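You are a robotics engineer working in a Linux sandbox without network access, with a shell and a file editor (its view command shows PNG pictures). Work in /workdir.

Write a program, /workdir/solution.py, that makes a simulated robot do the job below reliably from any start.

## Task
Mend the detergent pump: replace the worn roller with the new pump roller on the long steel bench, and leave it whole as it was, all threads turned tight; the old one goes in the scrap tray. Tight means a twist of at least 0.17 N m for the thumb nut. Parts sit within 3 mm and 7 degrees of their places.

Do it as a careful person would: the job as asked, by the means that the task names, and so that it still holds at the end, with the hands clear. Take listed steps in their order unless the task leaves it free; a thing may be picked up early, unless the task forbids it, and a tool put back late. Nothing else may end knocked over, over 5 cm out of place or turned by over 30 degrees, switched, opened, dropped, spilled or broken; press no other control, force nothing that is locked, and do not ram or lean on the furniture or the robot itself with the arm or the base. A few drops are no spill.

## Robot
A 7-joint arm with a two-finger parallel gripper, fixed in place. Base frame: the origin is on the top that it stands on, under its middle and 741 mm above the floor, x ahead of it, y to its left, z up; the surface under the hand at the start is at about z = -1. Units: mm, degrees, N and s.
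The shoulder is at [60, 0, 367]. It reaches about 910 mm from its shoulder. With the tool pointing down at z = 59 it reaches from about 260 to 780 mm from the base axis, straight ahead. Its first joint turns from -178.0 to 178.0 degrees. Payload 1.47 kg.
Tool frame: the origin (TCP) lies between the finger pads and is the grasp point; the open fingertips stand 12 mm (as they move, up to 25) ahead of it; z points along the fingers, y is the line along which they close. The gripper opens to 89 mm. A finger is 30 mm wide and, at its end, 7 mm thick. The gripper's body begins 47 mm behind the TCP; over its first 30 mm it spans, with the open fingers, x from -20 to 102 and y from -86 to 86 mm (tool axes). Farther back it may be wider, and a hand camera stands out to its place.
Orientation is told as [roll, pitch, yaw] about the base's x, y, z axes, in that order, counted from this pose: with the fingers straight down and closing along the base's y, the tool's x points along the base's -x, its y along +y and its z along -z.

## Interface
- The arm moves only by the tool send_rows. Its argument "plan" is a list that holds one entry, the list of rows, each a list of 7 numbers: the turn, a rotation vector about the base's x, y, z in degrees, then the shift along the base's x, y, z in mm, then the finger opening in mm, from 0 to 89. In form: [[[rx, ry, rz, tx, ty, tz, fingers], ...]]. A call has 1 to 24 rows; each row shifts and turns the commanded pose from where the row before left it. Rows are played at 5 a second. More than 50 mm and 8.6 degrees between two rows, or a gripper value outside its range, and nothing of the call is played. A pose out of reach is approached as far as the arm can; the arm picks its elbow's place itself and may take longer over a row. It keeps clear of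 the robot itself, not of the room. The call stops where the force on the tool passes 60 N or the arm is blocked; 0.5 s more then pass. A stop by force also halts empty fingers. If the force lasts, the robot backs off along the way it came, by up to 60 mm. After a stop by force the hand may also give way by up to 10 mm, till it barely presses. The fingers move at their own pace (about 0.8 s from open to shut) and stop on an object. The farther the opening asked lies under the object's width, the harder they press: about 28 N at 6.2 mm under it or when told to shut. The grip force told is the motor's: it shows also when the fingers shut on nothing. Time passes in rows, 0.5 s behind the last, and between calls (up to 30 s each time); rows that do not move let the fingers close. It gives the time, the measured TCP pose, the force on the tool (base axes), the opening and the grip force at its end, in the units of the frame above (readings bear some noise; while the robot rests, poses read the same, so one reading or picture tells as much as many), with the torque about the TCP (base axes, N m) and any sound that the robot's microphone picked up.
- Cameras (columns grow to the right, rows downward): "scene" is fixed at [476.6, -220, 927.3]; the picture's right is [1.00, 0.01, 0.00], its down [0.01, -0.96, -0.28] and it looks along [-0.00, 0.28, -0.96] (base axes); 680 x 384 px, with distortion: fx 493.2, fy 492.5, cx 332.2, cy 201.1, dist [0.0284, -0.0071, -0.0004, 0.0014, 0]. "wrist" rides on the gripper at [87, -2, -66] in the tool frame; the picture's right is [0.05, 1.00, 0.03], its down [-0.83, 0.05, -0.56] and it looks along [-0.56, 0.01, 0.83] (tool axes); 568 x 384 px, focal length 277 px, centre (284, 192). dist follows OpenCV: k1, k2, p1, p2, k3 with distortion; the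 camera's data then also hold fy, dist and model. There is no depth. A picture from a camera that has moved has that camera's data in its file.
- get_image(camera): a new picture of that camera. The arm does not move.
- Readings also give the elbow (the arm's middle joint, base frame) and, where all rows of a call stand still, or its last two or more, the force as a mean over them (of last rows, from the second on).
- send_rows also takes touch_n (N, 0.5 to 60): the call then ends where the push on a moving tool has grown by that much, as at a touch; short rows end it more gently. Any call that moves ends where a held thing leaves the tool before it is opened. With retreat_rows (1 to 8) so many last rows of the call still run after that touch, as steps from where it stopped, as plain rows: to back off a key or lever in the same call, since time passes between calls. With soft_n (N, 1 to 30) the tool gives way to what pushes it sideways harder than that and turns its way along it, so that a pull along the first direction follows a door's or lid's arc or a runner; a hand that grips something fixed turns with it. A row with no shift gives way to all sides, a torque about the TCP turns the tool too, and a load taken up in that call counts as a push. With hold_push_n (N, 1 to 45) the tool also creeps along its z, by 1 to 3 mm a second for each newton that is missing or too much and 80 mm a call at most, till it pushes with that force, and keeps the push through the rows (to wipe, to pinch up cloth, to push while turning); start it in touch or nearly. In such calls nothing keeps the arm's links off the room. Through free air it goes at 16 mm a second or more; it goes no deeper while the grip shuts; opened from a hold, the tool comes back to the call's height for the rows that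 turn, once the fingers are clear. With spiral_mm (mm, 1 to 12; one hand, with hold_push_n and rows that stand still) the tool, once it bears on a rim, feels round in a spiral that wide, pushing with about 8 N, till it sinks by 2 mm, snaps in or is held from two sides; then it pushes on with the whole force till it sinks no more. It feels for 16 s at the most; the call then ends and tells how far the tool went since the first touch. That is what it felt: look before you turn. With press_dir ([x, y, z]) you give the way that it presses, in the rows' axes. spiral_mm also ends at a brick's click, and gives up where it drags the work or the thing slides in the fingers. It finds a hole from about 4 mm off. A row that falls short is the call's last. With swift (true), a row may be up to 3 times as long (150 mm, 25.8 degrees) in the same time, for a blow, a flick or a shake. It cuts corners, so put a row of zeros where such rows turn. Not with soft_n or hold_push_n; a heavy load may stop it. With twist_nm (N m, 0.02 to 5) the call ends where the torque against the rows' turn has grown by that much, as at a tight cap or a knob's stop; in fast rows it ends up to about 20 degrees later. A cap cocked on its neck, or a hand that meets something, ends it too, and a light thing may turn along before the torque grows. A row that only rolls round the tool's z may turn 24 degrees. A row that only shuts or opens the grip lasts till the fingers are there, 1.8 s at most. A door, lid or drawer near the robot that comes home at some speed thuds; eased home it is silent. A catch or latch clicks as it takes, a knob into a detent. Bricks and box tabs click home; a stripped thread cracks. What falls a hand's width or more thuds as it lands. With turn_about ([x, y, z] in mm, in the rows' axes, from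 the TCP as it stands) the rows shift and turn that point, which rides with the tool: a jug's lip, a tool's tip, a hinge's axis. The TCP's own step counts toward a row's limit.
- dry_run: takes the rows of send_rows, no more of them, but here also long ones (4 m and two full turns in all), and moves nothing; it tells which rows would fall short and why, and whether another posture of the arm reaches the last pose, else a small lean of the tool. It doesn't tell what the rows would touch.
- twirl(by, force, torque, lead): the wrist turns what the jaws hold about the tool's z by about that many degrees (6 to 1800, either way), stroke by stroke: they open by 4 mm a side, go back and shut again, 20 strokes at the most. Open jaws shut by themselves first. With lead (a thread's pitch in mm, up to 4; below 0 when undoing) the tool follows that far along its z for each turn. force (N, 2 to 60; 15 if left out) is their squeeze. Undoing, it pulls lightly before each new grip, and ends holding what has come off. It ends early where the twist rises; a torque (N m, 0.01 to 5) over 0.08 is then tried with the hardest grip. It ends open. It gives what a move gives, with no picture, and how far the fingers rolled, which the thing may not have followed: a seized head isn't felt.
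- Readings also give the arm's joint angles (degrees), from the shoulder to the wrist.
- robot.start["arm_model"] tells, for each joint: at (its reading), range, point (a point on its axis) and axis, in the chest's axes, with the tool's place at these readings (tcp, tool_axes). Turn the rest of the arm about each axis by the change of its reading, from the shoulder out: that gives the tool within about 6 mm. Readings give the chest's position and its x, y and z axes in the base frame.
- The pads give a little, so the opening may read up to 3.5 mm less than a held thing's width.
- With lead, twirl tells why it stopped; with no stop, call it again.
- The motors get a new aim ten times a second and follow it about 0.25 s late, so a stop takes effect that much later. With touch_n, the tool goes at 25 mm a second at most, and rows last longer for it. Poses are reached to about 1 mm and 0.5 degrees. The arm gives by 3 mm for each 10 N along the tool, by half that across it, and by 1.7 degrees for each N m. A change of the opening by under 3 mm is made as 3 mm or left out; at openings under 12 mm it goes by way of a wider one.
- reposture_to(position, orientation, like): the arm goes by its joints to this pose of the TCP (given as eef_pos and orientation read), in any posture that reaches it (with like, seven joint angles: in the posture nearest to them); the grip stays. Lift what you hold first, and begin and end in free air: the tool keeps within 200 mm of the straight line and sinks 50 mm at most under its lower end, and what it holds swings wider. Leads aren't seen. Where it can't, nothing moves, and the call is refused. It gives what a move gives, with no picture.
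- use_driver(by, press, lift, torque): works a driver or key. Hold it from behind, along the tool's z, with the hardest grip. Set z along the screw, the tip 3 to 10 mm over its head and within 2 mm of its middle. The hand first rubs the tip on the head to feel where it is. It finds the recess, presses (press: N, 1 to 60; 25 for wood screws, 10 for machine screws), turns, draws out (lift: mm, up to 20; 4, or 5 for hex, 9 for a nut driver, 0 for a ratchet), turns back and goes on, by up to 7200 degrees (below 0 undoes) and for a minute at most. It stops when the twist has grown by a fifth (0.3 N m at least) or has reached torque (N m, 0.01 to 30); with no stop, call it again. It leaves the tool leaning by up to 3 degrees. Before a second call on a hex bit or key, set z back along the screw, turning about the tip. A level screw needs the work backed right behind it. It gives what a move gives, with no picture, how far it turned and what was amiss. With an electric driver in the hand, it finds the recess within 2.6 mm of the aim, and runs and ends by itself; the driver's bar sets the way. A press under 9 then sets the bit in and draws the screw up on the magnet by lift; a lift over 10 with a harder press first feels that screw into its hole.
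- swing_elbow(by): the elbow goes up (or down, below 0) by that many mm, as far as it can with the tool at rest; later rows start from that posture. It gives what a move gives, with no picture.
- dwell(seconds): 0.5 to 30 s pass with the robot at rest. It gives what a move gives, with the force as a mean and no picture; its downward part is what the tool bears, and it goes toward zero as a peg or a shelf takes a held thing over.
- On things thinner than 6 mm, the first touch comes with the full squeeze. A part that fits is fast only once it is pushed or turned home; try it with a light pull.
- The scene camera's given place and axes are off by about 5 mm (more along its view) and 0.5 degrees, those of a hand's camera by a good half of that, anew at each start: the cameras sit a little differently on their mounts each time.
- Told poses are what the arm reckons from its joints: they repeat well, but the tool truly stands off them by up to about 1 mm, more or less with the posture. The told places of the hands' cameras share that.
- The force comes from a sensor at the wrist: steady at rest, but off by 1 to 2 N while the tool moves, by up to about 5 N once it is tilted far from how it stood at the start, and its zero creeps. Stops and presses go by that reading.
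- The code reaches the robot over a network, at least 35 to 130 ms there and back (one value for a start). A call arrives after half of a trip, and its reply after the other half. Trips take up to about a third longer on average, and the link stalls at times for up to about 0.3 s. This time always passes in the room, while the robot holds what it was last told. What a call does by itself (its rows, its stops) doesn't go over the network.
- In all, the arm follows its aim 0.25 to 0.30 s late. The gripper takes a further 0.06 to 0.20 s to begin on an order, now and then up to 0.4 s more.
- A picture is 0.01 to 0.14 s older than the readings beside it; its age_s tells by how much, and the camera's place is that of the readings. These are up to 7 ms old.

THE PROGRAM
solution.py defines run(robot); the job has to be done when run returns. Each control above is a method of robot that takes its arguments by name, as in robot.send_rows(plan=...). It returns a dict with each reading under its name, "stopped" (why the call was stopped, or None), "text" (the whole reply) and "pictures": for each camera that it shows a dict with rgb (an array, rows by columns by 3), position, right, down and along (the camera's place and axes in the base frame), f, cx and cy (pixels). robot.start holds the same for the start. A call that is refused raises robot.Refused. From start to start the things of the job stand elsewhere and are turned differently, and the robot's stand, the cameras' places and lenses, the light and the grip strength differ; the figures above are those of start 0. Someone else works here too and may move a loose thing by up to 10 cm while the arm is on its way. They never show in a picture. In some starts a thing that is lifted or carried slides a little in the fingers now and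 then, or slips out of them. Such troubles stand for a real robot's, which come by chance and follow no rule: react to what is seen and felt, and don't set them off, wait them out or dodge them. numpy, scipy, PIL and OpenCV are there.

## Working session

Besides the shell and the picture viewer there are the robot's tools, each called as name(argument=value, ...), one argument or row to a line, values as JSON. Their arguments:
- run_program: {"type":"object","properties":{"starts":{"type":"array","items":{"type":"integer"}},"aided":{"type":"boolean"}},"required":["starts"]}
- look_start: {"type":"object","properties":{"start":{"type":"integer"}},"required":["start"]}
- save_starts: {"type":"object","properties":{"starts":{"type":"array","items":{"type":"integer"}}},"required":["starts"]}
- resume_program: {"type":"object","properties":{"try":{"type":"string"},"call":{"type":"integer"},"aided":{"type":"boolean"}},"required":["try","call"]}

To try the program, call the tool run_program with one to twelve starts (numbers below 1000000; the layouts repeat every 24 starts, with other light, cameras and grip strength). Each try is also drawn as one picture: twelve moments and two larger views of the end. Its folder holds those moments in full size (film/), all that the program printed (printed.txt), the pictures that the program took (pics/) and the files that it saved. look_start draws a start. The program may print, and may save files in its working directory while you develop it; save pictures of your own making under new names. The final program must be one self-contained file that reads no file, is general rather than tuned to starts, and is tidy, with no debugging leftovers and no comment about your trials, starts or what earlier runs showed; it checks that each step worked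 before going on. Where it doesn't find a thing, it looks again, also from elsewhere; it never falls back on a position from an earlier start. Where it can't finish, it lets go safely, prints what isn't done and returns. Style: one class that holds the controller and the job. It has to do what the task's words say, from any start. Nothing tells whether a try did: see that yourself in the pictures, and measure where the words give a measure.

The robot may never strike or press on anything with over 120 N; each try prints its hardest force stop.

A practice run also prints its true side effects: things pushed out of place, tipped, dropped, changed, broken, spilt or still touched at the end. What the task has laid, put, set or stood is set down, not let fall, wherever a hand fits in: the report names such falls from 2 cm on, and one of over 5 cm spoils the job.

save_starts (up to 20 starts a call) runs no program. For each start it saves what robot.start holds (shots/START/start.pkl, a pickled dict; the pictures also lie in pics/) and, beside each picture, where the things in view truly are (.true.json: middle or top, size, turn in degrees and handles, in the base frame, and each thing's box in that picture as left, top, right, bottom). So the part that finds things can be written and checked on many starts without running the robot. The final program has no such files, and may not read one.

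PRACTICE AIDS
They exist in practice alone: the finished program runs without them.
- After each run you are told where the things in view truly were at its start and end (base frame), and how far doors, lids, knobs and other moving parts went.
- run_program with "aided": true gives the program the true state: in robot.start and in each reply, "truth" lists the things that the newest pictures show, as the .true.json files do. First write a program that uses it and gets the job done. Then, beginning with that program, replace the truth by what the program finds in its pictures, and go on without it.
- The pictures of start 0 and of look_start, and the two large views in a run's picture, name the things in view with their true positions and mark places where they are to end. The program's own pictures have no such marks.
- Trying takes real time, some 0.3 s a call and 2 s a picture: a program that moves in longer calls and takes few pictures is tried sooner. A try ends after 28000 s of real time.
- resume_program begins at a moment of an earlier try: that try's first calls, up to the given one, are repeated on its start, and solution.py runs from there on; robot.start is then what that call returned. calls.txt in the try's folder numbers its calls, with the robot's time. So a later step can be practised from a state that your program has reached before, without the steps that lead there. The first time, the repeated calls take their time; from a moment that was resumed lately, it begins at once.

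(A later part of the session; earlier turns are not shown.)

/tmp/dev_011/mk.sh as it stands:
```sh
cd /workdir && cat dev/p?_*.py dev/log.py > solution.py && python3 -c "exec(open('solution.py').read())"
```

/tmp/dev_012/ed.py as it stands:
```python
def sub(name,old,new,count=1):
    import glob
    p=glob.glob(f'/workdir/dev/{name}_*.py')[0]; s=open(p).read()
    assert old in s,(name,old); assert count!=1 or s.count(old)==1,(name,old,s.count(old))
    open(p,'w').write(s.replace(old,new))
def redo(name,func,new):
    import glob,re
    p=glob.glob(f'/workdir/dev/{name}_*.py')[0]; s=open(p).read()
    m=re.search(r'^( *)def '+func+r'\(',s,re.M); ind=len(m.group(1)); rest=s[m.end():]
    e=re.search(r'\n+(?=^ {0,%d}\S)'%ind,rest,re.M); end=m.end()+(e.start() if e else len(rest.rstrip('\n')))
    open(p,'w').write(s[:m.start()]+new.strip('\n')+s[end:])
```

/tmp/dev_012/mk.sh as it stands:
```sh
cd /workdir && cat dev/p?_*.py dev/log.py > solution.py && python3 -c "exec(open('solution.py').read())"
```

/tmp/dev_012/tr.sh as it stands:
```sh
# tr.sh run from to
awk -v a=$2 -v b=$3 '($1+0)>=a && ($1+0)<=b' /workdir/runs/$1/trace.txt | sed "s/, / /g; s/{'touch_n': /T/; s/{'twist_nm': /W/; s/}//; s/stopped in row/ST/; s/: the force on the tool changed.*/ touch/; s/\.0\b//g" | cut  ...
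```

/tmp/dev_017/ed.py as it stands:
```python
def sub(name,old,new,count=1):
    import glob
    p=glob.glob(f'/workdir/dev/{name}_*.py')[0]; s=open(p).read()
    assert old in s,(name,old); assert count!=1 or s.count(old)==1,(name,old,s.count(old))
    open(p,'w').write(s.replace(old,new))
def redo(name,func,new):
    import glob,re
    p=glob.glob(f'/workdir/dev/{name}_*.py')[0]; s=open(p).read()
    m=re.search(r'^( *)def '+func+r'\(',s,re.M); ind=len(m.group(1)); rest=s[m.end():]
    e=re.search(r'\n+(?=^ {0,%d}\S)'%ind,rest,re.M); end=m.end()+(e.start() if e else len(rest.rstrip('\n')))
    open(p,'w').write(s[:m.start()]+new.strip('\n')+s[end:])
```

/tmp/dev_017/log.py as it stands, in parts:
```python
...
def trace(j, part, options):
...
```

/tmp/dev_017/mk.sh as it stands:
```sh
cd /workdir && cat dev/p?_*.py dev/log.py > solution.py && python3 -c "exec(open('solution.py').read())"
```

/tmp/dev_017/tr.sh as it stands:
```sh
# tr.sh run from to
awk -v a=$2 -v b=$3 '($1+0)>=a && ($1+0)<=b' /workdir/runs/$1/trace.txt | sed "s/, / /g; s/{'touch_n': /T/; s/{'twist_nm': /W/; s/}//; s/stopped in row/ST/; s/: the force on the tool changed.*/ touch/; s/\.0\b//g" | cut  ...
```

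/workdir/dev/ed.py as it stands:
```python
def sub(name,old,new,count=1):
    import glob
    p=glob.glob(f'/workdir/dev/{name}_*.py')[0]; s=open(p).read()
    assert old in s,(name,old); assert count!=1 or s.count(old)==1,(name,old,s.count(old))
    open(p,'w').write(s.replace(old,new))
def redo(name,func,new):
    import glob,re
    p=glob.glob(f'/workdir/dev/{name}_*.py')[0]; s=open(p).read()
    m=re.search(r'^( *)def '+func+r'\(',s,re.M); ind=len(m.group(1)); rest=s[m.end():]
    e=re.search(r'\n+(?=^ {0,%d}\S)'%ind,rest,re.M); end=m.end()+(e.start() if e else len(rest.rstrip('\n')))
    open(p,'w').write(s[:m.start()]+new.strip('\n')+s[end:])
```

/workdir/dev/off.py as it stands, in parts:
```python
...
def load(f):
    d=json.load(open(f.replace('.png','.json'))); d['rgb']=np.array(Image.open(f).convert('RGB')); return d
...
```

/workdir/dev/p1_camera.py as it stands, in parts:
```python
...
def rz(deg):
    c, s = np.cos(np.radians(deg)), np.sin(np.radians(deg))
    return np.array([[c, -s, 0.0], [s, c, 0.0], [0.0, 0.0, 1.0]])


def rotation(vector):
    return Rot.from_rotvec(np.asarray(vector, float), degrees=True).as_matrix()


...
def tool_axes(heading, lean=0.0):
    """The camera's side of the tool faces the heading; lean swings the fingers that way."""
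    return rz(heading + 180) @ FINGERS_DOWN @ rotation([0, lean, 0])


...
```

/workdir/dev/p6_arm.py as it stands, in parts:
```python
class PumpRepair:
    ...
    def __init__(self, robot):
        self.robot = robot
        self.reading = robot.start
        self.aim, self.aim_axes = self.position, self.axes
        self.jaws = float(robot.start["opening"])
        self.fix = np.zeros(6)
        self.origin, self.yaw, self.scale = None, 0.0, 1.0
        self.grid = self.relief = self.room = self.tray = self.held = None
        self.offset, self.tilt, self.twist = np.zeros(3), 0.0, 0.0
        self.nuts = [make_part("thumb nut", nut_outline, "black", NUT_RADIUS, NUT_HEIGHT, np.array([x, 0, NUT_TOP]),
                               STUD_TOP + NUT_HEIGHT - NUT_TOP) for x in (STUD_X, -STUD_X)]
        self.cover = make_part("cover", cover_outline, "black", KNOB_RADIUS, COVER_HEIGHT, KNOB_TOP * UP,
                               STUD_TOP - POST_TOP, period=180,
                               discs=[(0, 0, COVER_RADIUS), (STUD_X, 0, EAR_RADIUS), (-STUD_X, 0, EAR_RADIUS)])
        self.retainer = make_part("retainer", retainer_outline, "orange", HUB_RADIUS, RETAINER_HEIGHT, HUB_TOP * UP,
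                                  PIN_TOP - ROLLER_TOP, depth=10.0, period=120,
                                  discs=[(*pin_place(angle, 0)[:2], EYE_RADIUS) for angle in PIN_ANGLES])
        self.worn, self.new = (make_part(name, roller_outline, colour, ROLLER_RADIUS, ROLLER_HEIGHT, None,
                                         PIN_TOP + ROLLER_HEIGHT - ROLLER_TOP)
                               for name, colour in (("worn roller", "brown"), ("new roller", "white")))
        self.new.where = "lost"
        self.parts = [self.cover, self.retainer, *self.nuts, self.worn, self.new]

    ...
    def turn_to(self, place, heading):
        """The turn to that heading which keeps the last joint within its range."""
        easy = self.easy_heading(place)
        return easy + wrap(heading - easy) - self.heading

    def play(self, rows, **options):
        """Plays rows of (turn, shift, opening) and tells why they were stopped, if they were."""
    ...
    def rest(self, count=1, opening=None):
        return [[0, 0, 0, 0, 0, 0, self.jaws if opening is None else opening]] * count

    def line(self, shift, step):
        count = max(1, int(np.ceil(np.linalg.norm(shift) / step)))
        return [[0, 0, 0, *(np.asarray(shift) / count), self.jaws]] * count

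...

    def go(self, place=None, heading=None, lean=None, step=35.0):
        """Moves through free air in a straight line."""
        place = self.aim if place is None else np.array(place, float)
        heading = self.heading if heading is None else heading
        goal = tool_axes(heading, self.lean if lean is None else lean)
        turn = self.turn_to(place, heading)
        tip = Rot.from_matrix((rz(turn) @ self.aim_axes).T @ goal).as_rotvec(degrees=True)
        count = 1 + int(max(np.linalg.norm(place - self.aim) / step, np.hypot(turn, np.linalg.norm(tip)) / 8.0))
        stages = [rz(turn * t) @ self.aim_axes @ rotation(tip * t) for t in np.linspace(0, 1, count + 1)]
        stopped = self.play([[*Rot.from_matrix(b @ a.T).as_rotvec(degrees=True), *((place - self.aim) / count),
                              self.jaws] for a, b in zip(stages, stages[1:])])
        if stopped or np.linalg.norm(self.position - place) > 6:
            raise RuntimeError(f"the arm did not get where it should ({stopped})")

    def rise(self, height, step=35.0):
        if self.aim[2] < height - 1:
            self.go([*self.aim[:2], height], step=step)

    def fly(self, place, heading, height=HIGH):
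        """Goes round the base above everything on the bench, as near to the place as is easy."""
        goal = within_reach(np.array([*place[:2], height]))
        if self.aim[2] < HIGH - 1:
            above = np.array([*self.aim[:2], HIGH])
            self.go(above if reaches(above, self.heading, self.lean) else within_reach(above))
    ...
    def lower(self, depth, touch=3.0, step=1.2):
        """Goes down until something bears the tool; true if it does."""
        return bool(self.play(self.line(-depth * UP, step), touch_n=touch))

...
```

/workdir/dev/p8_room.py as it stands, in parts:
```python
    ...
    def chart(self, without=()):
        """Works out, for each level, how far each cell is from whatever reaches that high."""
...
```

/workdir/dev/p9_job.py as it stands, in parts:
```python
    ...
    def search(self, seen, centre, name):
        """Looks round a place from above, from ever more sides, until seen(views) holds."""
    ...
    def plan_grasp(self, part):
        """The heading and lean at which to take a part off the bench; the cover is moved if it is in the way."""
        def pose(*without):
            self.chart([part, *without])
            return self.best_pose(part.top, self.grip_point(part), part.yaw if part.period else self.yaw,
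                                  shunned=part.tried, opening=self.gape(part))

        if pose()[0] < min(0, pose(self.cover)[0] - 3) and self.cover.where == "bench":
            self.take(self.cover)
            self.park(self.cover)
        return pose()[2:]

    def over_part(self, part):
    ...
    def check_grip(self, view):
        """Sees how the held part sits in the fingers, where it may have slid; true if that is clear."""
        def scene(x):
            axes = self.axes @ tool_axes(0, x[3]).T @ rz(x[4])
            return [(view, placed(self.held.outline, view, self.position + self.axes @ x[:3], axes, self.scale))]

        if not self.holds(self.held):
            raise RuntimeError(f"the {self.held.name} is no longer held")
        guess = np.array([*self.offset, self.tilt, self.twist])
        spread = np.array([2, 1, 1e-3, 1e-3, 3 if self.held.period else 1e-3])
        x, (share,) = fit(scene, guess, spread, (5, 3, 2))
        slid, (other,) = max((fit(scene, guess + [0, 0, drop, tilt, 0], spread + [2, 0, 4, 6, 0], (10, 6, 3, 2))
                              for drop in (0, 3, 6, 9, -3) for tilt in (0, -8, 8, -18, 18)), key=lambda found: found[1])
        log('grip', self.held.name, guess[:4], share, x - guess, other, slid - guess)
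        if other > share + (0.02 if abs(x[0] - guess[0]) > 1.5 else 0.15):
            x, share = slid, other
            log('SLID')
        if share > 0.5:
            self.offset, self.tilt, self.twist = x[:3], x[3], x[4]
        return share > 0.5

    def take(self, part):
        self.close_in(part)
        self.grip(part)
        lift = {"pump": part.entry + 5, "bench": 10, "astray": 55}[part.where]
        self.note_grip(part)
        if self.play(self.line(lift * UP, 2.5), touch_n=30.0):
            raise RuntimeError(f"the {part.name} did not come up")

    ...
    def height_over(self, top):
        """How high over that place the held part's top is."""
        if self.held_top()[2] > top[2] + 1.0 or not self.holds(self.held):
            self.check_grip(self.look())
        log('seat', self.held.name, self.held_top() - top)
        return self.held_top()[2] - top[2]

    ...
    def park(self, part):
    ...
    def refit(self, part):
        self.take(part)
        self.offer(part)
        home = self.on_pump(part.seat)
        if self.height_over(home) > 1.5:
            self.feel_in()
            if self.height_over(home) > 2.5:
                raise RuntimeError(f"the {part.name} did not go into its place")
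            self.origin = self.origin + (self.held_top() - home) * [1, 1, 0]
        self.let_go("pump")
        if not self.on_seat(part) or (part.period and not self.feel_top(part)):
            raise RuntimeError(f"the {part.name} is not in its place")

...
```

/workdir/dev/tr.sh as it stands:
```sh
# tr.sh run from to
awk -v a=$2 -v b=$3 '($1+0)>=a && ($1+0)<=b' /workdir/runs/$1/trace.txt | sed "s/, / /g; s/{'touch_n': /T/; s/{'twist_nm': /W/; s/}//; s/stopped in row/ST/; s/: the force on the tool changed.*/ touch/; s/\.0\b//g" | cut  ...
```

```bash
cd /workdir && sh dev/tr.sh 019_start19 224 242; grep -E "@2(2[0-9]|3[0-9])$" runs/019_start19/log.txt | cut -c1-180; echo; sh dev/tr.sh 019_start22 290 305;  grep -E "@(29[0-9]|30[0-3])$" runs/019_start22/log.txt | cut -c1-180; sed -n '233,238p' runs/019_start19/calls.txt | cut -c1-400
```

```text
224 t339 n4 [30 -72.8 94.6 0] 0  > [270.6 529.4 148.4] e [0.4 -0.7 0.1] o [0.1 0 -128.1] F [0 -0.4 -0.2] T 0.01 g 19.2 j 10 
225 t340 n1 [0 0 0 0] 0  > [269.8 530.2 148.4] e [-0.4 0.1 0.1] o [0.1 0.1 -128.2] F [-0.1 -0.3 -0.5] T 0.01 g 19.2 j 10 
226 pic [269.8 530.2 148.4] [0.1 0.1 -128.2] 19.2
227 t341 n1 [0 0 0 0] 0  > [269.9 530.2 148.5] e [-0.3 0.1 0.2] o [0.1 0.1 -128.2] F [-0.1 -0.2 -0.5] T 0.01 g 19.2 j 10 
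228 t343 n6 [0 -0.3 -0.8 -29.5] 0 T6 > [269.6 529.1 118.9] e [-0.3 -0.2 0.1] o [0.1 0 -128.2] F [0 -0.3 -0.2] T 0.01 g 19.2 j 10 
229 t344 n2 [0 0.1 0.3 -5.9] 0 T6 > [270 529.3 113.2] e [-0 -0.3 0.3] o [0.1 0 -128.2] F [0 -0.3 -0.5] T 0.01 g 19.2 j 10 
230 t345 n1 [0 -0.3 0.1 -3.2] 0 T6 > [269.7 529.2 110.2] e [-0 -0.5 0.5] o [0.1 0.1 -128.2] F [0.1 -0.3 -0.5] T 0 g 19.2 j 10 
231 t348 n17 [0 0 0 -19.8] 0 T3 > [270.1 530.5 101.2] e [0.4 0.8 11.3] o [0.1 0.3 -128.2] F [1 0.8 -0.4] T 0 g 19.2 j 10 ST 10 touch
232 t348 n1 [0 0 0 0] 0  > [270.2 530.3 102.1] e [0.5 0.6 0.9] o [-0.2 0.1 -128.2] F [1.6 2.2 -0.2] T 0.01 g 19.2 j 9 
233 pic [270.2 530.3 102.1] [-0.2 0.1 -128.2] 19.2
234 t368 n2 [0 0 0 0] 0 {'hold_push_n': 6 'spiral_mm': 4 'press_dir': [0 0 -1] > [271.1 527.8 75.9] e [1.4 -1.9 -25.3] o [-0.5 -0.6 -127.5] F [-5.5 6.7 3.7] T 0.01 g 19.2 j 8 
235 t370 n1 [0 0 0 0] 30  > [271 527.8 75.8] e [-0.1 0 -0.1] o [-0.5 -0.6 -127.5] F [0 -0.2 -0.3] T 0.01 g 30.4 j 8 
236 t371 n3 [0 0 0 32] 30  > [276.4 522.4 104.7] e [5.3 -5.4 -3.2] o [0.5 -1 -127.9] F [-0.1 -0.2 -0.3] T 0 g 30.4 j 10 
237 t372 n2 [0 0 0 0] 30  > [276.2 522.2 104.1] e [5.1 -5.6 -3.8] o [0.6 -1 -127.9] F [0.2 -0.2 -0.4] T 0 g 30.4 j 10 
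238 t375 n14 [0 0 0 35] 30 T5 > [276.5 522 139.3] e [5.4 -5.8 -3.6] o [0.5 -1 -127.9] F [0.3 -0.1 -0.6] T -0.01 g 30.4 j 10 
239 pic [276.5 522 139.3] [0.5 -1 -127.9] 30.4
240 pic [276.5 522 139.3] [0.5 -1 -127.9] 30.4
241 t377 n1 [-0.8 0.1 0.1 0] 46  > [276.5 522.1 139] e [5.3 -5.8 -3.9] o [0.7 -0.3 -128.6] F [0.1 -0.2 -0.4] T -0.01 g 46.4 j 12 
242 t378 n2 [0 0 0 0] 46  > [276.5 522.1 139.1] e [5.3 -5.8 -3.8] o [0.7 -0.3 -128.6] F [0 -0.2 -0.4] T -0.01 g 46.4 j 12 
  true hold pump roller [-0.67, -0.58, 23.8] tilt 0 lean 0 turn [174] @221
grip new roller [-0.49, 0.0, 11.24, -0.0] 0.67 [0.32, -0.1, 0.0, 0.0, -0.0] 0.73 [-1.61, -0.08, 1.76, 1.93, -0.0] @221
  true hold pump roller [-0.69, -0.55, 24.4] tilt 0 lean 0 turn [174] @226
pump 0.82 [273.85, 553.43] 51.7 @226
pump 0.83 [273.85, 553.43] 51.69 @226
grip new roller [-0.18, -0.1, 11.24, 0.0] 0.86 [1.4, 0.17, 0.0, 0.0, -0.0] 0.9 [0.24, 0.27, 1.08, 0.61, -0.0] @226
  true hold pump roller [-0.4, 0.11, 24.1] tilt 0 lean 0 turn [174] @233
grip new roller [1.22, 0.07, 11.24, 0.0] 0.91 [-0.94, 0.03, -0.0, 0.0, -0.0] 0.95 [-0.67, 0.01, -0.1, 1.67, 0.0] @233
seat new roller [-0.05, 0.15, 26.75] @233
seat new roller [0.71, -2.42, 0.55] @234
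MISHAP refit the arm did not get where it should (None) [276.4, 522.4, 104.7] 30.4 @236

290 t428 n5 [-0.9 128.7 -104.7 0] 0  > [247.4 -525.5 148.3] e [-0.2 0.4 -0.5] o [0.2 0.1 95.7] F [0.4 0.6 0.7] T 0.01 g 15.2 j 10 
291 t428 n1 [0 0 0 0] 0  > [247.4 -525.6 149.1] e [-0.2 0.3 0.3] o [0.1 0.2 95.7] F [0.4 0.9 0.5] T 0 g 15.2 j 10 
292 pic [247.4 -525.6 149.1] [0.1 0.2 95.7] 15.2
293 t430 n1 [-0.1 0 0 0] 0  > [247.4 -525.5 148.9] e [-0.2 0.4 0.1] o [0.1 0.2 95.2] F [0.3 0.8 0.5] T 0.01 g 15.2 j 11 
294 t432 n6 [0 0.2 0.1 -29.1] 0 T6 > [247.2 -525.6 119.7] e [-0.6 0.2 -0] o [0.1 0.2 95.2] F [0.4 0.6 0.5] T 0.01 g 15.2 j 10 
295 t433 n2 [0 0.4 0.2 -5.9] 0 T6 > [248.3 -525.5 113.7] e [0.1 0.1 -0.1] o [0.1 0.2 95.2] F [0.5 0.8 0.6] T 0.01 g 15.2 j 10 
296 t434 n1 [0 -0.7 0.1 -2.9] 0 T6 > [248 -525.4 110.8] e [0.5 0.1 -0.1] o [0.1 0.2 95.2] F [0.5 0.6 0.5] T 0.02 g 15.2 j 10 
297 t436 n14 [0 0 0 -16.4] 0 T3 > [247.5 -525.1 104.1] e [-0 0.4 9.6] o [0.1 0.2 95.2] F [0.4 0.6 0.9] T 0.01 g 15.2 j 10 ST 8 touch
298 t436 n1 [0 0 0 0] 0  > [247.6 -525.2 104.2] e [0.1 0.3 0.1] o [0.1 0.2 95.2] F [0.2 1 0.9] T 0.01 g 15.2 j 10 
299 pic [247.6 -525.2 104.2] [0.1 0.2 95.2] 15.2
300 t455 n2 [0 0 0 0] 0 {'hold_push_n': 6 'spiral_mm': 4 'press_dir': [0 0 -1] > [247.5 -524.8 99.3] e [-0 0.7 -4.8] o [0.1 0.7 96.6] F [-2.6 -0.8 6.9] T -0.14 g 15.2 j 8 
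301 t456 n1 [0 0 0 0] 26  > [247.5 -524.8 99.3] e [0 0 0] o [0.1 0.8 96.6] F [0.1 0.9 0.6] T 0 g 26 j 8 
302 t458 n3 [0 0 0 32] 26  > [250.5 -520.5 126.3] e [3 4.3 -5] o [0 0.1 96.1] F [0.6 0.9 0.4] T 0.01 g 26 j 9 
303 t458 n2 [0 0 0 0] 26  > [250.6 -520.7 126.2] e [3.1 4.1 -5.1] o [0 0 96.1] F [0.3 0.6 0.8] T 0 g 26 j 9 
304 t462 n14 [0 0 0 35] 26 T5 > [250.3 -520.5 161.4] e [2.8 4.3 -4.9] o [0 0.1 96.1] F [0.4 0.7 0.7] T 0 g 26 j 10 
305 pic [250.3 -520.5 161.4] [0 0.1 96.1] 26
  true hold roller retainer [0.97, -6.57, 23.09] tilt 0 lean 0 turn [2] @292
pump 0.69 [247.62, -525.85] 276.36 @292
pump 0.69 [247.61, -525.85] 276.36 @292
grip retainer [0.46, 0.04, 13.88, -0.0] 0.82 [-0.07, -0.04, -0.0, 0.0, -0.37] 0.92 [0.8, 0.04, -0.74, 0.59, -0.15] @292
  true hold roller retainer [1.3, -6.34, 23.19] tilt 0 lean 0 turn [1] @299
grip retainer [0.38, -0.0, 13.88, -0.0] 0.75 [0.26, -0.17, -0.0, 0.0, -0.29] 0.9 [1.38, 0.01, -1.09, 0.84, 0.17] @299
seat retainer [0.19, -0.03, 4.8] @299
seat retainer [0.12, 0.26, -0.09] @300
MISHAP refit the arm did not get where it should (None) [250.5, -520.5, 126.3] 26.0 @302
233 348.4 s get_image
234 367.9 s send_rows
235 369.5 s send_rows
236 370.9 s send_rows
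237 371.9 s send_rows
238 375.4 s send_rows
```

```bash
cd /workdir && sh dev/tr.sh 019_start4 152 166; for s in 6 9 15; do echo == $s; grep -B2 -A3 SLID runs/019_start$s/log.txt | cut -c1-180; done; grep -B8 -A8 MISHAP runs/019_start6/log.txt | cut -c1-180
```

```text
152 t255 n11 [258 0 0 0.1] 0  > [85.9 413.1 123.3] e [1.1 0.4 1.3] o [-0.2 0.1 39.5] F [2.8 2.6 1.2] T -0.02 g 24 j -119 
153 t257 n10 [0 0 0 7] 0 T3 > [85.9 413.2 123.3] e [1.1 0.5 -5.7] o [-0.3 0.1 39.6] F [0.9 1 -0.2] T 0.02 g 24 j -119 ST 3 touch
154 t260 n12 [-258 0 0 -1.5] 33  > [85.1 412.5 121.8] e [0.3 -0.2 0] o [0 -0.2 141.7] F [0.3 0.4 -0.2] T -0.01 g 33.2 j 123 
155 t261 n1 [0 0 0 0] 0  > [85.2 412.6 121.8] e [0.4 -0.1 0] o [0 -0.2 141.6] F [0.8 1.1 -0.1] T 0.01 g 23.1 j 123 
156 t264 n11 [258 0 0 0] 0  > [84.9 412.6 122.1] e [0.1 -0.1 0.3] o [0 -0.1 39.7] F [0.7 0.4 -0.3] T 0 g 23.1 j -118 
157 t267 n10 [0 0 0 7] 0 T3 > [84.6 413 128.4] e [-0.2 0.3 -0.4] o [0 -0.1 39.5] F [0.2 0.3 -0.3] T 0 g 23.1 j -119 
158 t268 n1 [0 0 0 0] 0  > [84.5 413 128.3] e [-0.3 0.3 -0.5] o [0 -0.1 39.5] F [0.3 0.1 -0.2] T 0 g 23.1 j -119 
159 pic [84.5 413 128.3] [0 -0.1 39.5] 23.1
160 t269 n2 [0 0 0 56] 0  > [84.2 413.3 184.8] e [-0.6 0.6 0] o [0 -0.1 39.5] F [0.4 0.3 -0.5] T 0 g 23.1 j -129 
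161 t273 n14 [-108.1 52.4 -60.7 0] 0  > [137.1 352.4 184.2] e [-0.1 0.4 -0.6] o [0 0.2 -68.4] F [0.4 0.1 -0.1] T 0 g 23.1 j -41 
162 t276 n14 [-108.2 52.4 -60.7 0] 0  > [189.7 291.3 184.8] e [0.1 -0 0] o [0 0 -176.6] F [0.2 0.3 -0.1] T 0 g 0 j 46 ST 14: the held thing left the tool; the commanded pose is
163 t277 n2 [0 0 0 0] 0  > [189.6 291.6 184.8] e [-0.1 0.3 0] o [0 0 -176.4] F [0.2 0.5 -0.2] T 0 g 0 j 46 
164 t279 n1 [0 0 0 0] 35  > [189.6 291.5 184.7] e [-0.1 0.2 -0.1] o [0 0 -176.4] F [0 0.3 -0.1] T 0 g 34.8 j 46 
165 t282 n14 [0 0 0 35] 35 T5 > [189.6 291.6 219.8] e [-0.1 0.3 0] o [-0.1 0 -176.4] F [0.1 0.3 -0.3] T -0.01 g 34.8 j 44 
166 pic [189.6 291.6 219.8] [-0.1 0 -176.4] 34.8
== 6
  true hold roller retainer [0.36, -7.15, 23.39] tilt 0 lean 0 turn [0] @173
grip retainer [-0.02, 0.0, 14.04, 0.0] 0.66 [-0.59, 0.05, -0.0, 0.0, -0.27] 0.84 [0.99, 0.19, -1.6, 0.46, 0.64] @173
SLID @173
pose room 32.8 [125.24, -95.97, 16.79] -10.54 0.46 @174
  true hold roller retainer [0.45, -6.19, 23.1] tilt 0 lean 0 turn [1] @181
grip retainer [0.97, 0.19, 12.44, 0.46] 0.85 [0.15, 0.13, 0.0, -0.0, 0.05] 0.91 [-0.69, 0.03, 1.05, -0.3, -0.09] @181
--
pump 0.81 [299.31, -385.75] 277.48 @314
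grip cover [0.52, 0.05, 11.3, 0.05] 0.45 [1.11, -0.46, 0.0, -0.0, -0.95] 0.76 [-0.0, 0.05, 1.26, -0.22, -2.42] @314
SLID @314
seat cover [0.13, -0.45, 0.53] @319
pump 0.72 [299.13, -385.91] 277.64 @325
pump 0.71 [299.13, -385.91] 277.62 @325
== 9
  true hold roller retainer [1.96, -6.33, 22.92] tilt 0 lean 0 turn [0] @295
grip retainer [0.46, 0.12, 14.41, -0.03] 0.72 [0.17, 0.03, -0.0, -0.0, -0.21] 0.88 [1.26, -0.0, -1.4, -0.38, 0.35] @295
SLID @295
seat retainer [0.3, 0.89, 6.0] @295
  true hold roller retainer [1.72, -5.75, 23.01] tilt 0 lean 0 turn [0] @298
grip retainer [1.72, 0.11, 13.01, -0.41] 0.72 [-0.17, -0.16, 0.0, 0.0, -0.44] 0.76 [-0.84, 0.02, 0.79, 0.79, -0.44] @298
== 15
pump 0.67 [272.11, 489.77] 28.81 @281
grip retainer [-0.93, 0.25, 15.86, -0.0] 0.72 [-0.09, -0.13, -0.0, -0.0, -0.62] 0.87 [1.31, 0.04, -1.25, -0.52, 0.38] @281
SLID @281
  true hold roller retainer [-0.38, -5.82, 24.7] tilt 0 lean -1 turn [1] @288
grip retainer [0.38, 0.29, 14.61, -0.52] 0.78 [-0.22, -0.29, 0.0, 0.0, -0.74] 0.8 [-0.69, -0.34, 0.45, 0.05, -0.84] @288
seat retainer [0.1, 0.33, 1.44] @288
seat worn roller [-0.16, -0.76, -0.28] @207
pose room 35.0 [116.18, 53.73, 194.0] 25.06 0 @209
tray [398.31, -538.0, 101.2, 1.0] [1.0] @213
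in tray [array([ 0.8, -0.8, 15. ])] @213
pose room -5.27 [-131.28, 96.43, 23.41] 0.0 -16 @213
pose room -5.27 [-131.28, 96.43, 23.41] 0.0 -16 @213
pose room -5.27 [-131.28, 96.43, 23.41] 0.0 -16 @213
over new roller 0.9 [0.0, -0.16, -0.0] -0.0 @217
MISHAP refit the fingers did not close on the new roller [384.6, -248.2, 28.5] 30.8 @223
truth [] @227
see new roller 0.89 [352.52, -186.49, 17.65] -0.0 @234
pose room -5.0 [-192.97, 72.89, 23.41] -40.0 -16 @234
pose room -5.0 [-192.97, 72.89, 23.41] -40.0 -16 @234
pose room -5.0 [-192.97, 72.89, 23.41] -40.0 -16 @234
over new roller 0.93 [0.26, 0.2, -0.0] 0.0 @238
  true hold pump roller [3.9, -0.27, 23.64] tilt 0 lean -16 turn [-64] @245
grip new roller [0.76, -0.0, 11.38, -16.03] 0.66 [-0.2, 0.26, 0.0, 0.0, -0.0] 0.79 [-0.01, 0.12, -0.43, 1.92, 0.0] @245
```

```bash
cd /workdir && cat > solution.py <<'E'
def run(robot):
    r = robot.send_rows(plan=[[[0,0,0,0,0,0,0]]*2], hold_push_n=6.0, spiral_mm=4.0, press_dir=[0,0,-1])
    print({k:v for k,v in r.items() if k not in ('pictures','truth')})
    r = robot.send_rows(plan=[[[0,0,0,0,0,0,0]]*2])
    print(r['eef_pos'], r['wrist_force'])
    r = robot.send_rows(plan=[[[0,0,0,0,0,0,0]]*4], soft_n=1.0)
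    print(r['text'])
    r = robot.send_rows(plan=[[[0,0,0,0,0,0,30]]*1])
    print(r['eef_pos'], r['wrist_force'])
    r = robot.send_rows(plan=[[[0,0,0,0,0,10,30]]*3])
    print(r['eef_pos'], r['wrist_force'])
    r = robot.dry_run(plan=[[[0,0,0,0,0,0,30]]])
    print({k:v for k,v in r.items() if k not in ('pictures','truth')})
    r = robot.dry_run(plan=[[[0,0,0,0,0,100,30],[0,-60,0,0,0,0,30],[0,0,0,0,0,-180,30],[0,0,0,600,0,0,30]]])
    print({k:v for k,v in r.items() if k not in ('pictures','truth')})
E
```

```text
(no output)
```

resume_program(
  try="019_start19",
  call=233,
)

```text
start 19: the program ran to its end; ended at 374 s after 7 calls; force stops 0; side effects: dose roller0 is still touched; picture: runs/020_start19/film.png
truly, at the start (base frame, mm): pump roller middle [342.0, 435.0, 5.0], turned -164.0 degrees; pump roller middle [295.0, 562.0, 52.0], turned 52.0 degrees; pump roller middle [255.0, 568.0, 52.0], turned 52.0 degrees; roller retainer middle [269.0, 557.0, 72.0], turned 52.0 degrees; pump cover middle [274.0, 554.0, 71.0], turned 52.0 degrees; thumb nut middle [236.0, 506.0, 99.0], turned -62.0 degrees; thumb nut middle [311.0, 601.0, 99.0], turned -123.0 degrees; worn roller middle [270.0, 530.0, 52.0], turned 52.0 degrees; scrap tray top [369.0, 684.0, -3.0], turned -68.0 degrees; leaflet middle [147.0, 712.0, 126.0], turned 40.0 degrees; pivot pin middle [43.0, 465.0, 0.0], turned -50.0 degrees; detergent pump middle [282.0, 547.0, 44.0], turned 52.0 degrees; draw lever middle [35.0, 383.0, 25.0], turned 60.0 degrees; draw lever middle [-26.0, 446.0, 25.0], turned 45.0 degrees; draw lever middle [-67.0, 518.0, 25.0], turned 16.0 degrees; ice cream tap middle [-154.0, 330.0, 63.0], turned 45.0 degrees
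truly, at the end (base frame, mm): pump roller middle [272.0, 524.0, 67.0], turned -127.0 degrees; pump roller middle [296.0, 557.0, 52.0], turned 54.0 degrees; pump roller middle [255.0, 562.0, 52.0], turned 54.0 degrees; roller retainer middle [285.0, 389.0, 2.0], turned 52.0 degrees; pump cover middle [434.0, 523.0, 28.0], turned 51.0 degrees; thumb nut middle [154.0, 522.0, 3.0], turned -54.0 degrees; thumb nut middle [217.0, 434.0, 3.0], turned -178.0 degrees; worn roller middle [368.0, 691.0, 9.0], turned 95.0 degrees; scrap tray top [369.0, 685.0, -3.0], turned -68.0 degrees; detergent pump middle [283.0, 541.0, 44.0], turned 54.0 degrees; scrap tray middle [369.0, 685.0, 7.0], turned -68.0 degrees; leaflet middle [147.0, 712.0, 126.0], turned 40.0 degrees; pivot pin middle [43.0, 465.0, 0.0], turned -50.0 degrees; sanitiser bottle middle [509.0, 420.0, 128.0], turned 78.0 degrees; draw lever middle [35.0, 383.0, 25.0], turned 60.0 degrees; pizza box left back ear middle [497.0, 705.0, -5.0], turned to 0.0 degrees (shut 90.0, open 0.0)
truly, parts that move: pizza box left back ear turns from 90 (shut) to 0 (open) degrees: 0 at the start, 0 to 0 on the way, 0 at the end; pizza box left side turns from 90 (shut) to 0 (open) degrees: 0 at the start, 0 to 0 on the way, 0 at the end; pizza box left front ear turns from 90 (shut) to 0 (open) degrees: 0 at the start, 0 to 0 on the way, 0 at the end; pizza box left lid wing turns from 90 (shut) to 0 (open) degrees: 0 at the start, 0 to 0 on the way, 0 at the end; pizza box lid turns from 90 (shut) to 0 (open) degrees: 0 at the start, 0 to 0 on the way, 0 at the end
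{'stopped': None, 'text': "time: 368.2\neef_pos: [272.2, 524.7, 76.0]\norientation: [-0.4, -0.5, -127.9]\nwrist_force: [-3.8, 7.7, 3.2]\nmean force: [0.1, -0.01, 4.55]\nft_torque: [0.1, 0.11, -0.01]\nopening: 19.2\ngrip_force: 27.6\njoint angles: [75.8, 40.7, -8.5, 104.1, 10.4, 36.4, 8.8]\nelbow: [124.0, 221.0, 554.9]\njoints allow a turn about the tool's z of: [190.0, -220.0]\nthe tool went since the first touch: [1.9, -5.8, -0.2]\nchest position: [0.1, -0.1, 367.1]\nchest axes: [[1.0, 0.0, 0.0], [0.0, 1.0, 0.0001], [0.0, -0.0001, 1.0]]", 'time': 368.2, 'eef_pos': [272.2, 524.7, 76.0], 'orientation': [-0.4, -0.5, -127.9], 'wrist_force': [-3.8, 7.7, 3.2], 'mean force': [0.1, -0.01, 4.55], 'ft_torque': [0.1, 0.11, -0.01], 'opening': 19.2, 'grip_force': 27.6, 'joint angles': [75.8, 40.7, -8.5, 104.1, 10.4, 36.4, 8.8], 'elbow': [124.0, 221.0, 554.9], "joints allow a turn about the tool's z of": [190.0, -220.0], 'the tool went since the first touch': [1.9, -5.8, -0.2], 'chest position': [0.1, -0.1, 367.1], 'chest axes': [[1.0, 0.0, 0.0], [0.0, 1.0, 0.0001], [0.0, -0.0001, 1.0]]}
[272.3, 524.7, 76.0] [-3.7, 7.6, 3.2]
time: 370.7
eef_pos: [272.3, 524.7, 76.0]
orientation: [-0.4, -0.5, -127.9]
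wrist_force: [-3.7, 7.6, 3.3]
mean force: [-3.78, 7.63, 3.22]
ft_torque: [0.09, 0.12, -0.01]
opening: 19.2
grip_force: 27.9
joint angles: [75.8, 40.7, -8.5, 104.0, 10.4, 36.4, 8.8]
elbow: [124.0, 221.0, 554.9]
joints allow a turn about the tool's z of: [190.0, -220.0]
chest position: [0.1, -0.1, 367.1]
chest axes: [[1.0, 0.0, 0.0], [0.0, 1.0, 0.0001], [0.0, -0.0001, 1.0]]
[272.0, 524.7, 75.9] [0.3, -0.3, -0.3]
[275.4, 518.1, 101.0] [-2.0, 0.4, -1.4]
{'stopped': None, 'text': 'every row is in reach', 'every row is in reach': ''}
{'stopped': None, 'text': 'would fall short: row 4 (row 4: the arm is stretched; short by 188.0 mm and 0.0 degrees; no clear posture reaches the last pose from here)', 'would fall short': 'row 4 (row 4: the arm is stretched; short by 188.0 mm and 0.0 degrees; no clear posture reaches the last pose from here)'}
```

```bash
cd /workdir && python - <<'E'
import glob,re
for f in sorted(glob.glob('runs/01[2-9]_*/trace.txt')):
    L=[l for l in open(f) if re.match(r'\d+ t',l)]
    for i,l in enumerate(L):
        if 'spiral' in l:
            g=lambda l,k: re.search(k+r' (\[[^\]]*\])',l).group(1).replace(',','')
            t=lambda l:int(re.search(r' t(\d+)',l).group(1))
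            out=[f.split('/')[1],l.split()[0],'dt',t(l)-t(L[i-1]),'g',re.search(r' g (\S+)',l).group(1),'went',g(l,' e'),'F',g(l,' F')]
            for m in L[i+1:i+3]:
                out+=['|',re.search(r'n\d+ (\[[^\]]*\] \d+)',m).group(1).replace(',','').replace('.0',''),'e',g(m,' e')]
            print(*out)
E
```

```text
017_start10 254 dt 4 g 19.6 went [0.7 -0.3 -28.7] F [-0.1 -0.9 0.4] | [0 0 0 0] 31 e [0.0 0.0 0.0] | [0 0 0 32] 31 e [-0.4 -0.6 0.0]
017_start10 313 dt 17 g 19.6 went [-3.9 -1.7 -1.0] F [2.0 0.1 2.1] | [0 0 0 0] 0 e [0.0 0.0 -0.1] | [0 0 0 35] 0 e [-1.1 -0.8 -1.7]
017_start10 327 dt 3 g 19.6 went [-0.7 1.2 -6.5] F [0.0 -0.1 1.2] | [0 0 0 0] 0 e [0.0 0.0 0.0] | [0 0 0 35] 0 e [-0.2 -0.3 -0.7]
017_start10 341 dt 2 g 19.6 went [0.4 1.7 -6.3] F [-0.8 0.3 0.9]
017_start11 247 dt 4 g 18.3 went [-0.5 -0.2 -27.6] F [-0.3 -0.4 -0.2] | [0 0 0 0] 30 e [0.0 -0.1 0.0] | [0 0 0 32] 30 e [-0.2 0.0 -0.6]
017_start11 275 dt 10 g 14.7 went [-0.7 -1.0 -5.0] F [-1.1 0.2 0.4] | [0 0 0 0] 26 e [-0.1 -0.1 -0.2] | [0 0 0 32] 26 e [0.5 -0.2 -0.1]
017_start11 340 dt 17 g 23.7 went [-3.0 -6.1 -0.9] F [-1.8 1.5 4.9] | [-45 0 0 0] 0 e [-1.0 2.0 -0.1] | [0 0 0 4] 0 e [-0.9 2.0 -4.1]
017_start12 267 dt 3 g 15.6 went [-0.9 -0.1 -5.1] F [-0.4 0.5 1.0] | [0 0 0 0] 26 e [0.1 0.0 -0.1] | [0 0 0 32] 26 e [0.6 0.4 0.0]
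017_start13 268 dt 4 g 18.5 went [0.1 -0.3 -26.6] F [-0.4 -0.6 0.8] | [0 0 0 0] 29 e [0.0 0.0 -0.1] | [0 0 0 32] 29 e [-0.1 0.0 -0.3]
017_start13 296 dt 3 g 14.5 went [-0.7 -0.1 -5.4] F [-0.6 0.1 1.0] | [0 0 0 0] 25 e [0.2 0.3 0.4] | [0 0 0 32] 25 e [-0.3 -0.6 -0.6]
017_start13 360 dt 8 g 23.8 went [1.3 -5.4 -0.3] F [3.2 -4.7 2.3] | [-45 0 0 0] 0 e [-0.5 0.8 -0.3] | [0 0 0 4] 0 e [-0.6 0.8 -4.3]
017_start15 277 dt 2 g 14.7 went [-0.6 -0.1 -5.0] F [0.0 -0.2 0.8] | [0 0 0 0] 25 e [0.0 -0.1 -0.1] | [0 0 0 32] 25 e [0.3 -0.6 -0.2]
017_start18 248 dt 5 g 19.6 went [-0.7 0.5 -29.3] F [-0.1 0.3 0.6] | [0 0 0 0] 31 e [0.0 0.0 -0.1] | [0 0 0 32] 31 e [0.0 0.6 -0.5]
017_start18 276 dt 3 g 16.0 went [-0.4 1.3 -5.6] F [-0.2 0.2 0.4] | [0 0 0 0] 26 e [0.0 -0.1 -0.1] | [0 0 0 32] 26 e [0.4 -0.2 -0.5]
017_start18 340 dt 10 g 24.9 went [-2.6 2.5 -0.8] F [-0.5 2.0 1.2] | [-45 0 0 0] 0 e [1.4 0.1 0.0] | [0 0 0 4] 0 e [1.5 0.1 -4.0]
017_start18 428 dt 17 g 25.6 went [-3.8 -2.8 -0.9] F [4.7 8.8 6.6] | [-45 0 0 0] 0 e [0.6 -0.3 -0.1] | [0 0 0 4] 0 e [0.4 -0.6 -4.2]
017_start5 248 dt 10 g 19.9 went [-0.4 1.1 -28.4] F [-0.1 2.3 1.4] | [0 0 0 0] 31 e [1.3 -0.5 -0.2] | [0 0 0 32] 31 e [0.5 -0.3 0.0]
017_start5 339 dt 18 g 25.2 went [3.0 9.7 0.0] F [4.3 -4.2 5.9] | [-45 0 0 0] 0 e [0.0 -0.1 -0.2] | [0 0 0 4] 0 e [0.0 -0.2 -4.2]
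017_start5 687 dt 17 g 25.2 went [-4.8 2.4 -0.7] F [8.4 -1.3 3.4] | [-45 0 0 0] 0 e [-0.9 0.4 -0.3] | [0 0 0 4] 0 e [-1.4 1.1 -4.3]
017_start6 250 dt 5 g 19.2 went [-1.2 -0.0 -29.3] F [-0.7 -0.1 0.5] | [0 0 0 0] 31 e [0.0 0.0 -0.1] | [0 0 0 32] 31 e [-0.1 0.7 0.0]
017_start6 278 dt 10 g 15.6 went [-3.8 3.2 -5.3] F [-0.6 -0.5 0.8] | [0 0 0 0] 26 e [0.0 0.1 -0.1] | [0 0 0 32] 26 e [-0.3 -0.3 -0.1]
017_start6 411 dt 9 g 24.8 went [1.7 3.1 -2.6] F [-0.1 -1.8 -0.4] | [-45 0 0 0] 0 e [0.5 -0.5 -0.1] | [0 0 0 4] 0 e [-0.1 -0.3 -4.1]
017_start7 256 dt 3 g 15.5 went [-0.6 0.2 -5.0] F [-0.1 -0.1 0.3] | [0 0 0 0] 26 e [0.0 -0.1 -0.1] | [0 0 0 32] 26 e [0.1 0.3 -0.1]
018_start17 289 dt 18 g 15.7 went [-0.0 -0.3 -4.4] F [-1.5 0.4 6.7] | [0 0 0 0] 26 e [-0.2 0.0 0.5] | [0 0 0 32] 26 e [1.3 -3.0 -4.7]
019_start15 334 dt 19 g 17.9 went [1.7 -1.0 -10.5] F [0.4 3.8 2.5] | [0 0 0 0] 29 e [-0.2 -0.1 -0.1] | [0 0 0 32] 29 e [0.0 -3.2 -4.0]
019_start19 234 dt 20 g 19.2 went [1.4 -1.9 -25.3] F [-5.5 6.7 3.7] | [0 0 0 0] 30 e [-0.1 0.0 -0.1] | [0 0 0 32] 30 e [5.3 -5.4 -3.2]
019_start22 300 dt 19 g 15.2 went [-0.0 0.7 -4.8] F [-2.6 -0.8 6.9] | [0 0 0 0] 26 e [0.0 0.0 0.0] | [0 0 0 32] 26 e [3.0 4.3 -5.0]
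019_start23 279 dt 4 g 15.6 went [-1.1 -0.2 -5.7] F [0.0 -0.9 0.8] | [0 0 0 0] 26 e [0.0 0.1 -0.1] | [0 0 0 32] 26 e [-0.1 0.1 0.0]
019_start25 250 dt 15 g 18.2 went [-2.4 -1.1 -26.8] F [0.6 0.7 0.5] | [0 0 0 0] 30 e [0.0 -0.1 -0.1] | [0 0 0 32] 30 e [-0.5 -0.1 -0.4]
019_start5 265 dt 20 g 19.6 went [-0.8 3.0 -28.6] F [-5.0 8.1 10.1] | [0 0 0 0] 31 e [-0.1 0.1 -0.1] | [0 0 0 32] 31 e [1.7 -0.7 -3.7]
019_start5 295 dt 3 g 16.1 went [1.3 -1.2 -4.9] F [0.8 0.1 0.0] | [0 0 0 0] 26 e [0.0 -0.1 -0.1] | [0 0 0 32] 26 e [0.9 0.2 0.1]
019_start6 286 dt 18 g 15.6 went [-6.2 -0.6 -5.0] F [-1.9 1.2 8.9] | [0 0 0 0] 0 e [0.0 0.0 0.0] | [0 0 0 0] 26 e [0.1 0.5 -0.3]
019_start9 266 dt 4 g 19.5 went [-0.2 -0.3 -28.5] F [0.3 -0.2 0.3] | [0 0 0 0] 31 e [0.1 0.0 -0.2] | [0 0 0 32] 31 e [0.0 -0.2 -0.3]
019_start9 296 dt 10 g 16.1 went [0.9 -0.7 -4.8] F [0.0 -0.1 1.1] | [0 0 0 0] 0 e [0.1 0.2 0.0] | [0 0 0 0] 27 e [0.1 0.2 0.0]
```

```bash
cd /workdir && grep -n -B12 -A8 "spiral_mm" /tmp/dev_017/p*_*.py | cut -d- -f3- | cut -c1-150; sh dev/tr.sh 017_start13 293 298; sh dev/tr.sh 019_start23 276 281; sh dev/tr.sh 019_start6 283 290
```

```text
                raise RuntimeError("something is in the way")

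    def lower(self, depth, touch=3.0, step=1.2):
        """Goes down until something bears the tool; true if it does."""
        return bool(self.play(self.line(-depth * UP, step), touch_n=touch))

    def tug(self, height):
        """Pulls up lightly; true if something holds the tool back."""
        return bool(self.play(self.line(height * UP, 0.7), touch_n=3.0))

    def feel_in(self):
        """Presses down and feels round for a hole."""


    def look(self):
        self.play(self.rest())
        reply = self.robot.get_image(camera="wrist")
        view = make_view(reply["pictures"]["wrist"], self.fix)
        log_truth(self, reply)
        view["hidden"] = finger_mask(view, self.position, self.axes, self.reading["opening"])
        trace(self, None, None)
293 t435 n2 [0 0.2 0.4 -5.6] 0 T6 > [223.1 493.2 105.2] e [-0.4 0.4 0] o [0.1 0 -138.5] F [-0.6 -0.3 0.1] T -0.01 g 14.5 j 52 
294 t436 n1 [0 0.3 -0.6 -3.7] 0 T6 > [223.4 492.2 101.4] e [-0.4 0 -0.1] o [0.1 0 -138.5] F [-0.5 -0.4 -0.1] T -0.01 g 14.5 j 52 
295 t438 n14 [0 0 0 -16.1] 0 T3 > [223.4 492.6 95.5] e [-0.4 0.4 10.1] o [0.1 0 -138.5] F [-0.6 -0.1 0.4] T 0 g 14.5 j 52 ST 8 touch
296 t441 n2 [0 0 0 0] 0 {'hold_push_n': 6 'spiral_mm': 4 'press_dir': [0 0 -1] > [223.1 492.1 90.1] e [-0.7 -0.1 -5.4] o [0.1 0.1 -138.4] F [-0.6 0.1 1] T -0.01 g 14.5 j 53 ST 2: it sank and
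297 t442 n1 [0 0 0 0] 25  > [223.3 492.4 90.5] e [0.2 0.3 0.4] o [0 0.1 -138.4] F [-0.7 0.9 1.1] T -0.01 g 25.1 j 53 
298 t443 n3 [0 0 0 32] 25  > [222.8 491.5 121.5] e [-0.3 -0.6 -0.6] o [0.1 0.1 -138.4] F [-0.1 -0.5 -0.1] T -0.01 g 25.7 j 50 
276 t433 n14 [0 0 0 -16.5] 0 T3 > [552 96.7 99.6] e [-0.5 -0.1 9.7] o [-0.1 0.1 175.6] F [-0.3 -0.8 0.5] T -0.01 g 15.6 j 16 ST 8 touch
277 t434 n1 [0 0 0 0] 0  > [552 96.7 99.5] e [-0.5 -0.1 -0.1] o [-0.1 0.1 175.6] F [0.1 -0.8 0.6] T -0.01 g 15.6 j 16 
278 pic [552 96.7 99.5] [-0.1 0.1 175.6] 15.6
279 t438 n2 [0 0 0 0] 0 {'hold_push_n': 6 'spiral_mm': 4 'press_dir': [0 0 -1] > [551.4 96.6 93.9] e [-1.1 -0.2 -5.7] o [0.1 -0.1 175.1] F [0 -0.9 0.8] T -0.01 g 15.6 j 16 ST 2: it sank and 
280 t439 n1 [0 0 0 0] 26  > [551.4 96.7 93.8] e [0 0.1 -0.1] o [0.1 -0.1 175.1] F [0.2 -0.8 0.1] T -0.01 g 26.4 j 16 
281 t441 n3 [0 0 0 32] 26  > [551.3 96.7 125.9] e [-0.1 0.1 0] o [0.1 -0.1 175.1] F [0.1 -0.7 0.1] T -0.01 g 26.4 j 16 
283 t416 n14 [0 0 0 -16.5] 0 T3 > [304.8 -387.5 102.6] e [-0.5 -0.9 11.2] o [0.2 0.2 97.5] F [-1 -0.7 0.2] T 0 g 15.6 j 27 ST 7 touch
284 t417 n1 [0 0 0 0] 0  > [304.6 -387.2 103] e [-0.7 -0.6 0.4] o [0.1 0.3 97.5] F [-1.1 -1.3 0.5] T 0.03 g 15.6 j 27 
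285 pic [304.6 -387.2 103] [0.1 0.3 97.5] 15.6
286 t435 n2 [0 0 0 0] 0 {'hold_push_n': 6 'spiral_mm': 4 'press_dir': [0 0 -1] > [299.1 -387.2 97.6] e [-6.2 -0.6 -5] o [-0.4 -0.3 98.8] F [-1.9 1.2 8.9] T 0.04 g 15.6 j 23 
287 t436 n1 [0 0 0 0] 0  > [299.1 -387.2 97.6] e [0 0 0] o [-0.4 -0.3 98.8] F [-2 1.3 8.8] T 0.04 g 15.6 j 23 
288 pic [299.1 -387.2 97.6] [-0.4 -0.3 98.8] 15.6
289 t438 n1 [0 0 0 0] 26  > [299.2 -386.7 97.3] e [0.1 0.5 -0.3] o [-0.4 -0.3 98.9] F [-0.6 -0.1 0.2] T 0.02 g 26.4 j 23 
290 t439 n3 [0 0 0 32] 26  > [298.6 -385.9 124.9] e [-0.5 1.3 -4.7] o [0.1 -0.1 98.9] F [-0.5 0.3 0.2] T 0.02 g 26.4 j 23 
```

```bash
cd /workdir && python - <<'E'
import sys; sys.path.insert(0,'dev')
from ed import *
redo('p6','go','''
    def go(self, place=None, heading=None, lean=None, step=35.0):
        """Moves through free air in a straight line, and once more if that ends off the mark."""
        place = self.aim if place is None else np.array(place, float)
        heading = self.heading if heading is None else heading
        goal = tool_axes(heading, self.lean if lean is None else lean)
        for _ in range(2):
            turn, shift = self.turn_to(place, heading), place - self.aim
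            tip = Rot.from_matrix((rz(turn) @ self.aim_axes).T @ goal).as_rotvec(degrees=True)
            count = 1 + int(max(np.linalg.norm(shift) / step, np.hypot(turn, np.linalg.norm(tip)) / 8.0))
            stages = [rz(turn * t) @ self.aim_axes @ rotation(tip * t) for t in np.linspace(0, 1, count + 1)]
            stopped = self.play([[*Rot.from_matrix(b @ a.T).as_rotvec(degrees=True), *(shift / count), self.jaws]
                                 for a, b in zip(stages, stages[1:])])
            if stopped:
                raise RuntimeError(f"a move was {stopped}")
            if np.linalg.norm(self.position - place) > 2.5:
                self.play(self.rest(2))
            if np.linalg.norm(self.position - place) <= 2.5:
                return
            self.aim, self.aim_axes = self.position, self.axes
        if np.linalg.norm(self.position - place) > 6:
            raise RuntimeError("the arm did not get where it should")
''')
redo('p6','feel_in','''
    def feel_in(self):
        """Presses down and feels round for a hole, then gives way to whatever force is left."""
        self.play(self.rest(2), hold_push_n=6.0, spiral_mm=4.0, press_dir=[0, 0, -1])
        for _ in range(4):
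            force = np.subtract(self.reading["wrist_force"], self.tare)
            if np.linalg.norm(force) > 2.5:
                self.play(self.line(0.5 * force, 3.0))
                self.aim = self.position
''')
sub('p6','''                raise RuntimeError("something is in the way")
''','''                raise RuntimeError("something is in the way")
        self.tare = self.reading["wrist_force"]
''')
sub('p6','''        self.fix = np.zeros(6)
''','''        self.fix, self.tare = np.zeros(6), np.zeros(3)
''')
sub('p9','''        if self.height_over(home) > 1.5:
            self.feel_in()
''','''        if self.height_over(home) > 1.5:
            self.lower(part.entry + 10, touch=7.0)
        if self.height_over(home) > 1.5:
            self.feel_in()
''')
sub('p9','if other > share + (0.02 if abs(x[0] - guess[0]) > 1.5 else 0.15):','if other > share + 0.02 and (share < 0.6 or abs(x[0] - guess[0]) > 1.5):')
sub('p9','''        if pose()[0] < min(0, pose(self.cover)[0] - 3) and self.cover.where == "bench":
            self.take(self.cover)
            self.park(self.cover)
        return pose()[2:]
''','''        room, _, *grasp = pose()
        if room < 0 and self.cover.where == "bench" and pose(self.cover)[0] > room + 3:
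            self.take(self.cover)
            self.park(self.cover)
            room, _, *grasp = pose()
        self.chart([part])
        return grasp
''')
E
sh dev/mk.sh; python - <<'E'
import numpy as np,cv2
from PIL import Image
h=np.load('/workdir/runs/019_start6/map.npz')['h']
im=cv2.applyColorMap(np.clip(h*0.8+30,0,255).astype(np.uint8),cv2.COLORMAP_JET)[...,::-1].copy(); im[h<-50]=0
im=cv2.resize(im[::-1],None,fx=2,fy=2,interpolation=cv2.INTER_NEAREST)
import glob
fs=sorted(glob.glob('/workdir/runs/019_start6/pics/*wrist.png'))
p=np.array(Image.open(fs[2]).convert('RGB')); p=cv2.resize(p,(int(568*562/384),562))
Image.fromarray(np.hstack([im,p])).save('/workdir/dev/a.png')
E
```

```text
(no output)
```

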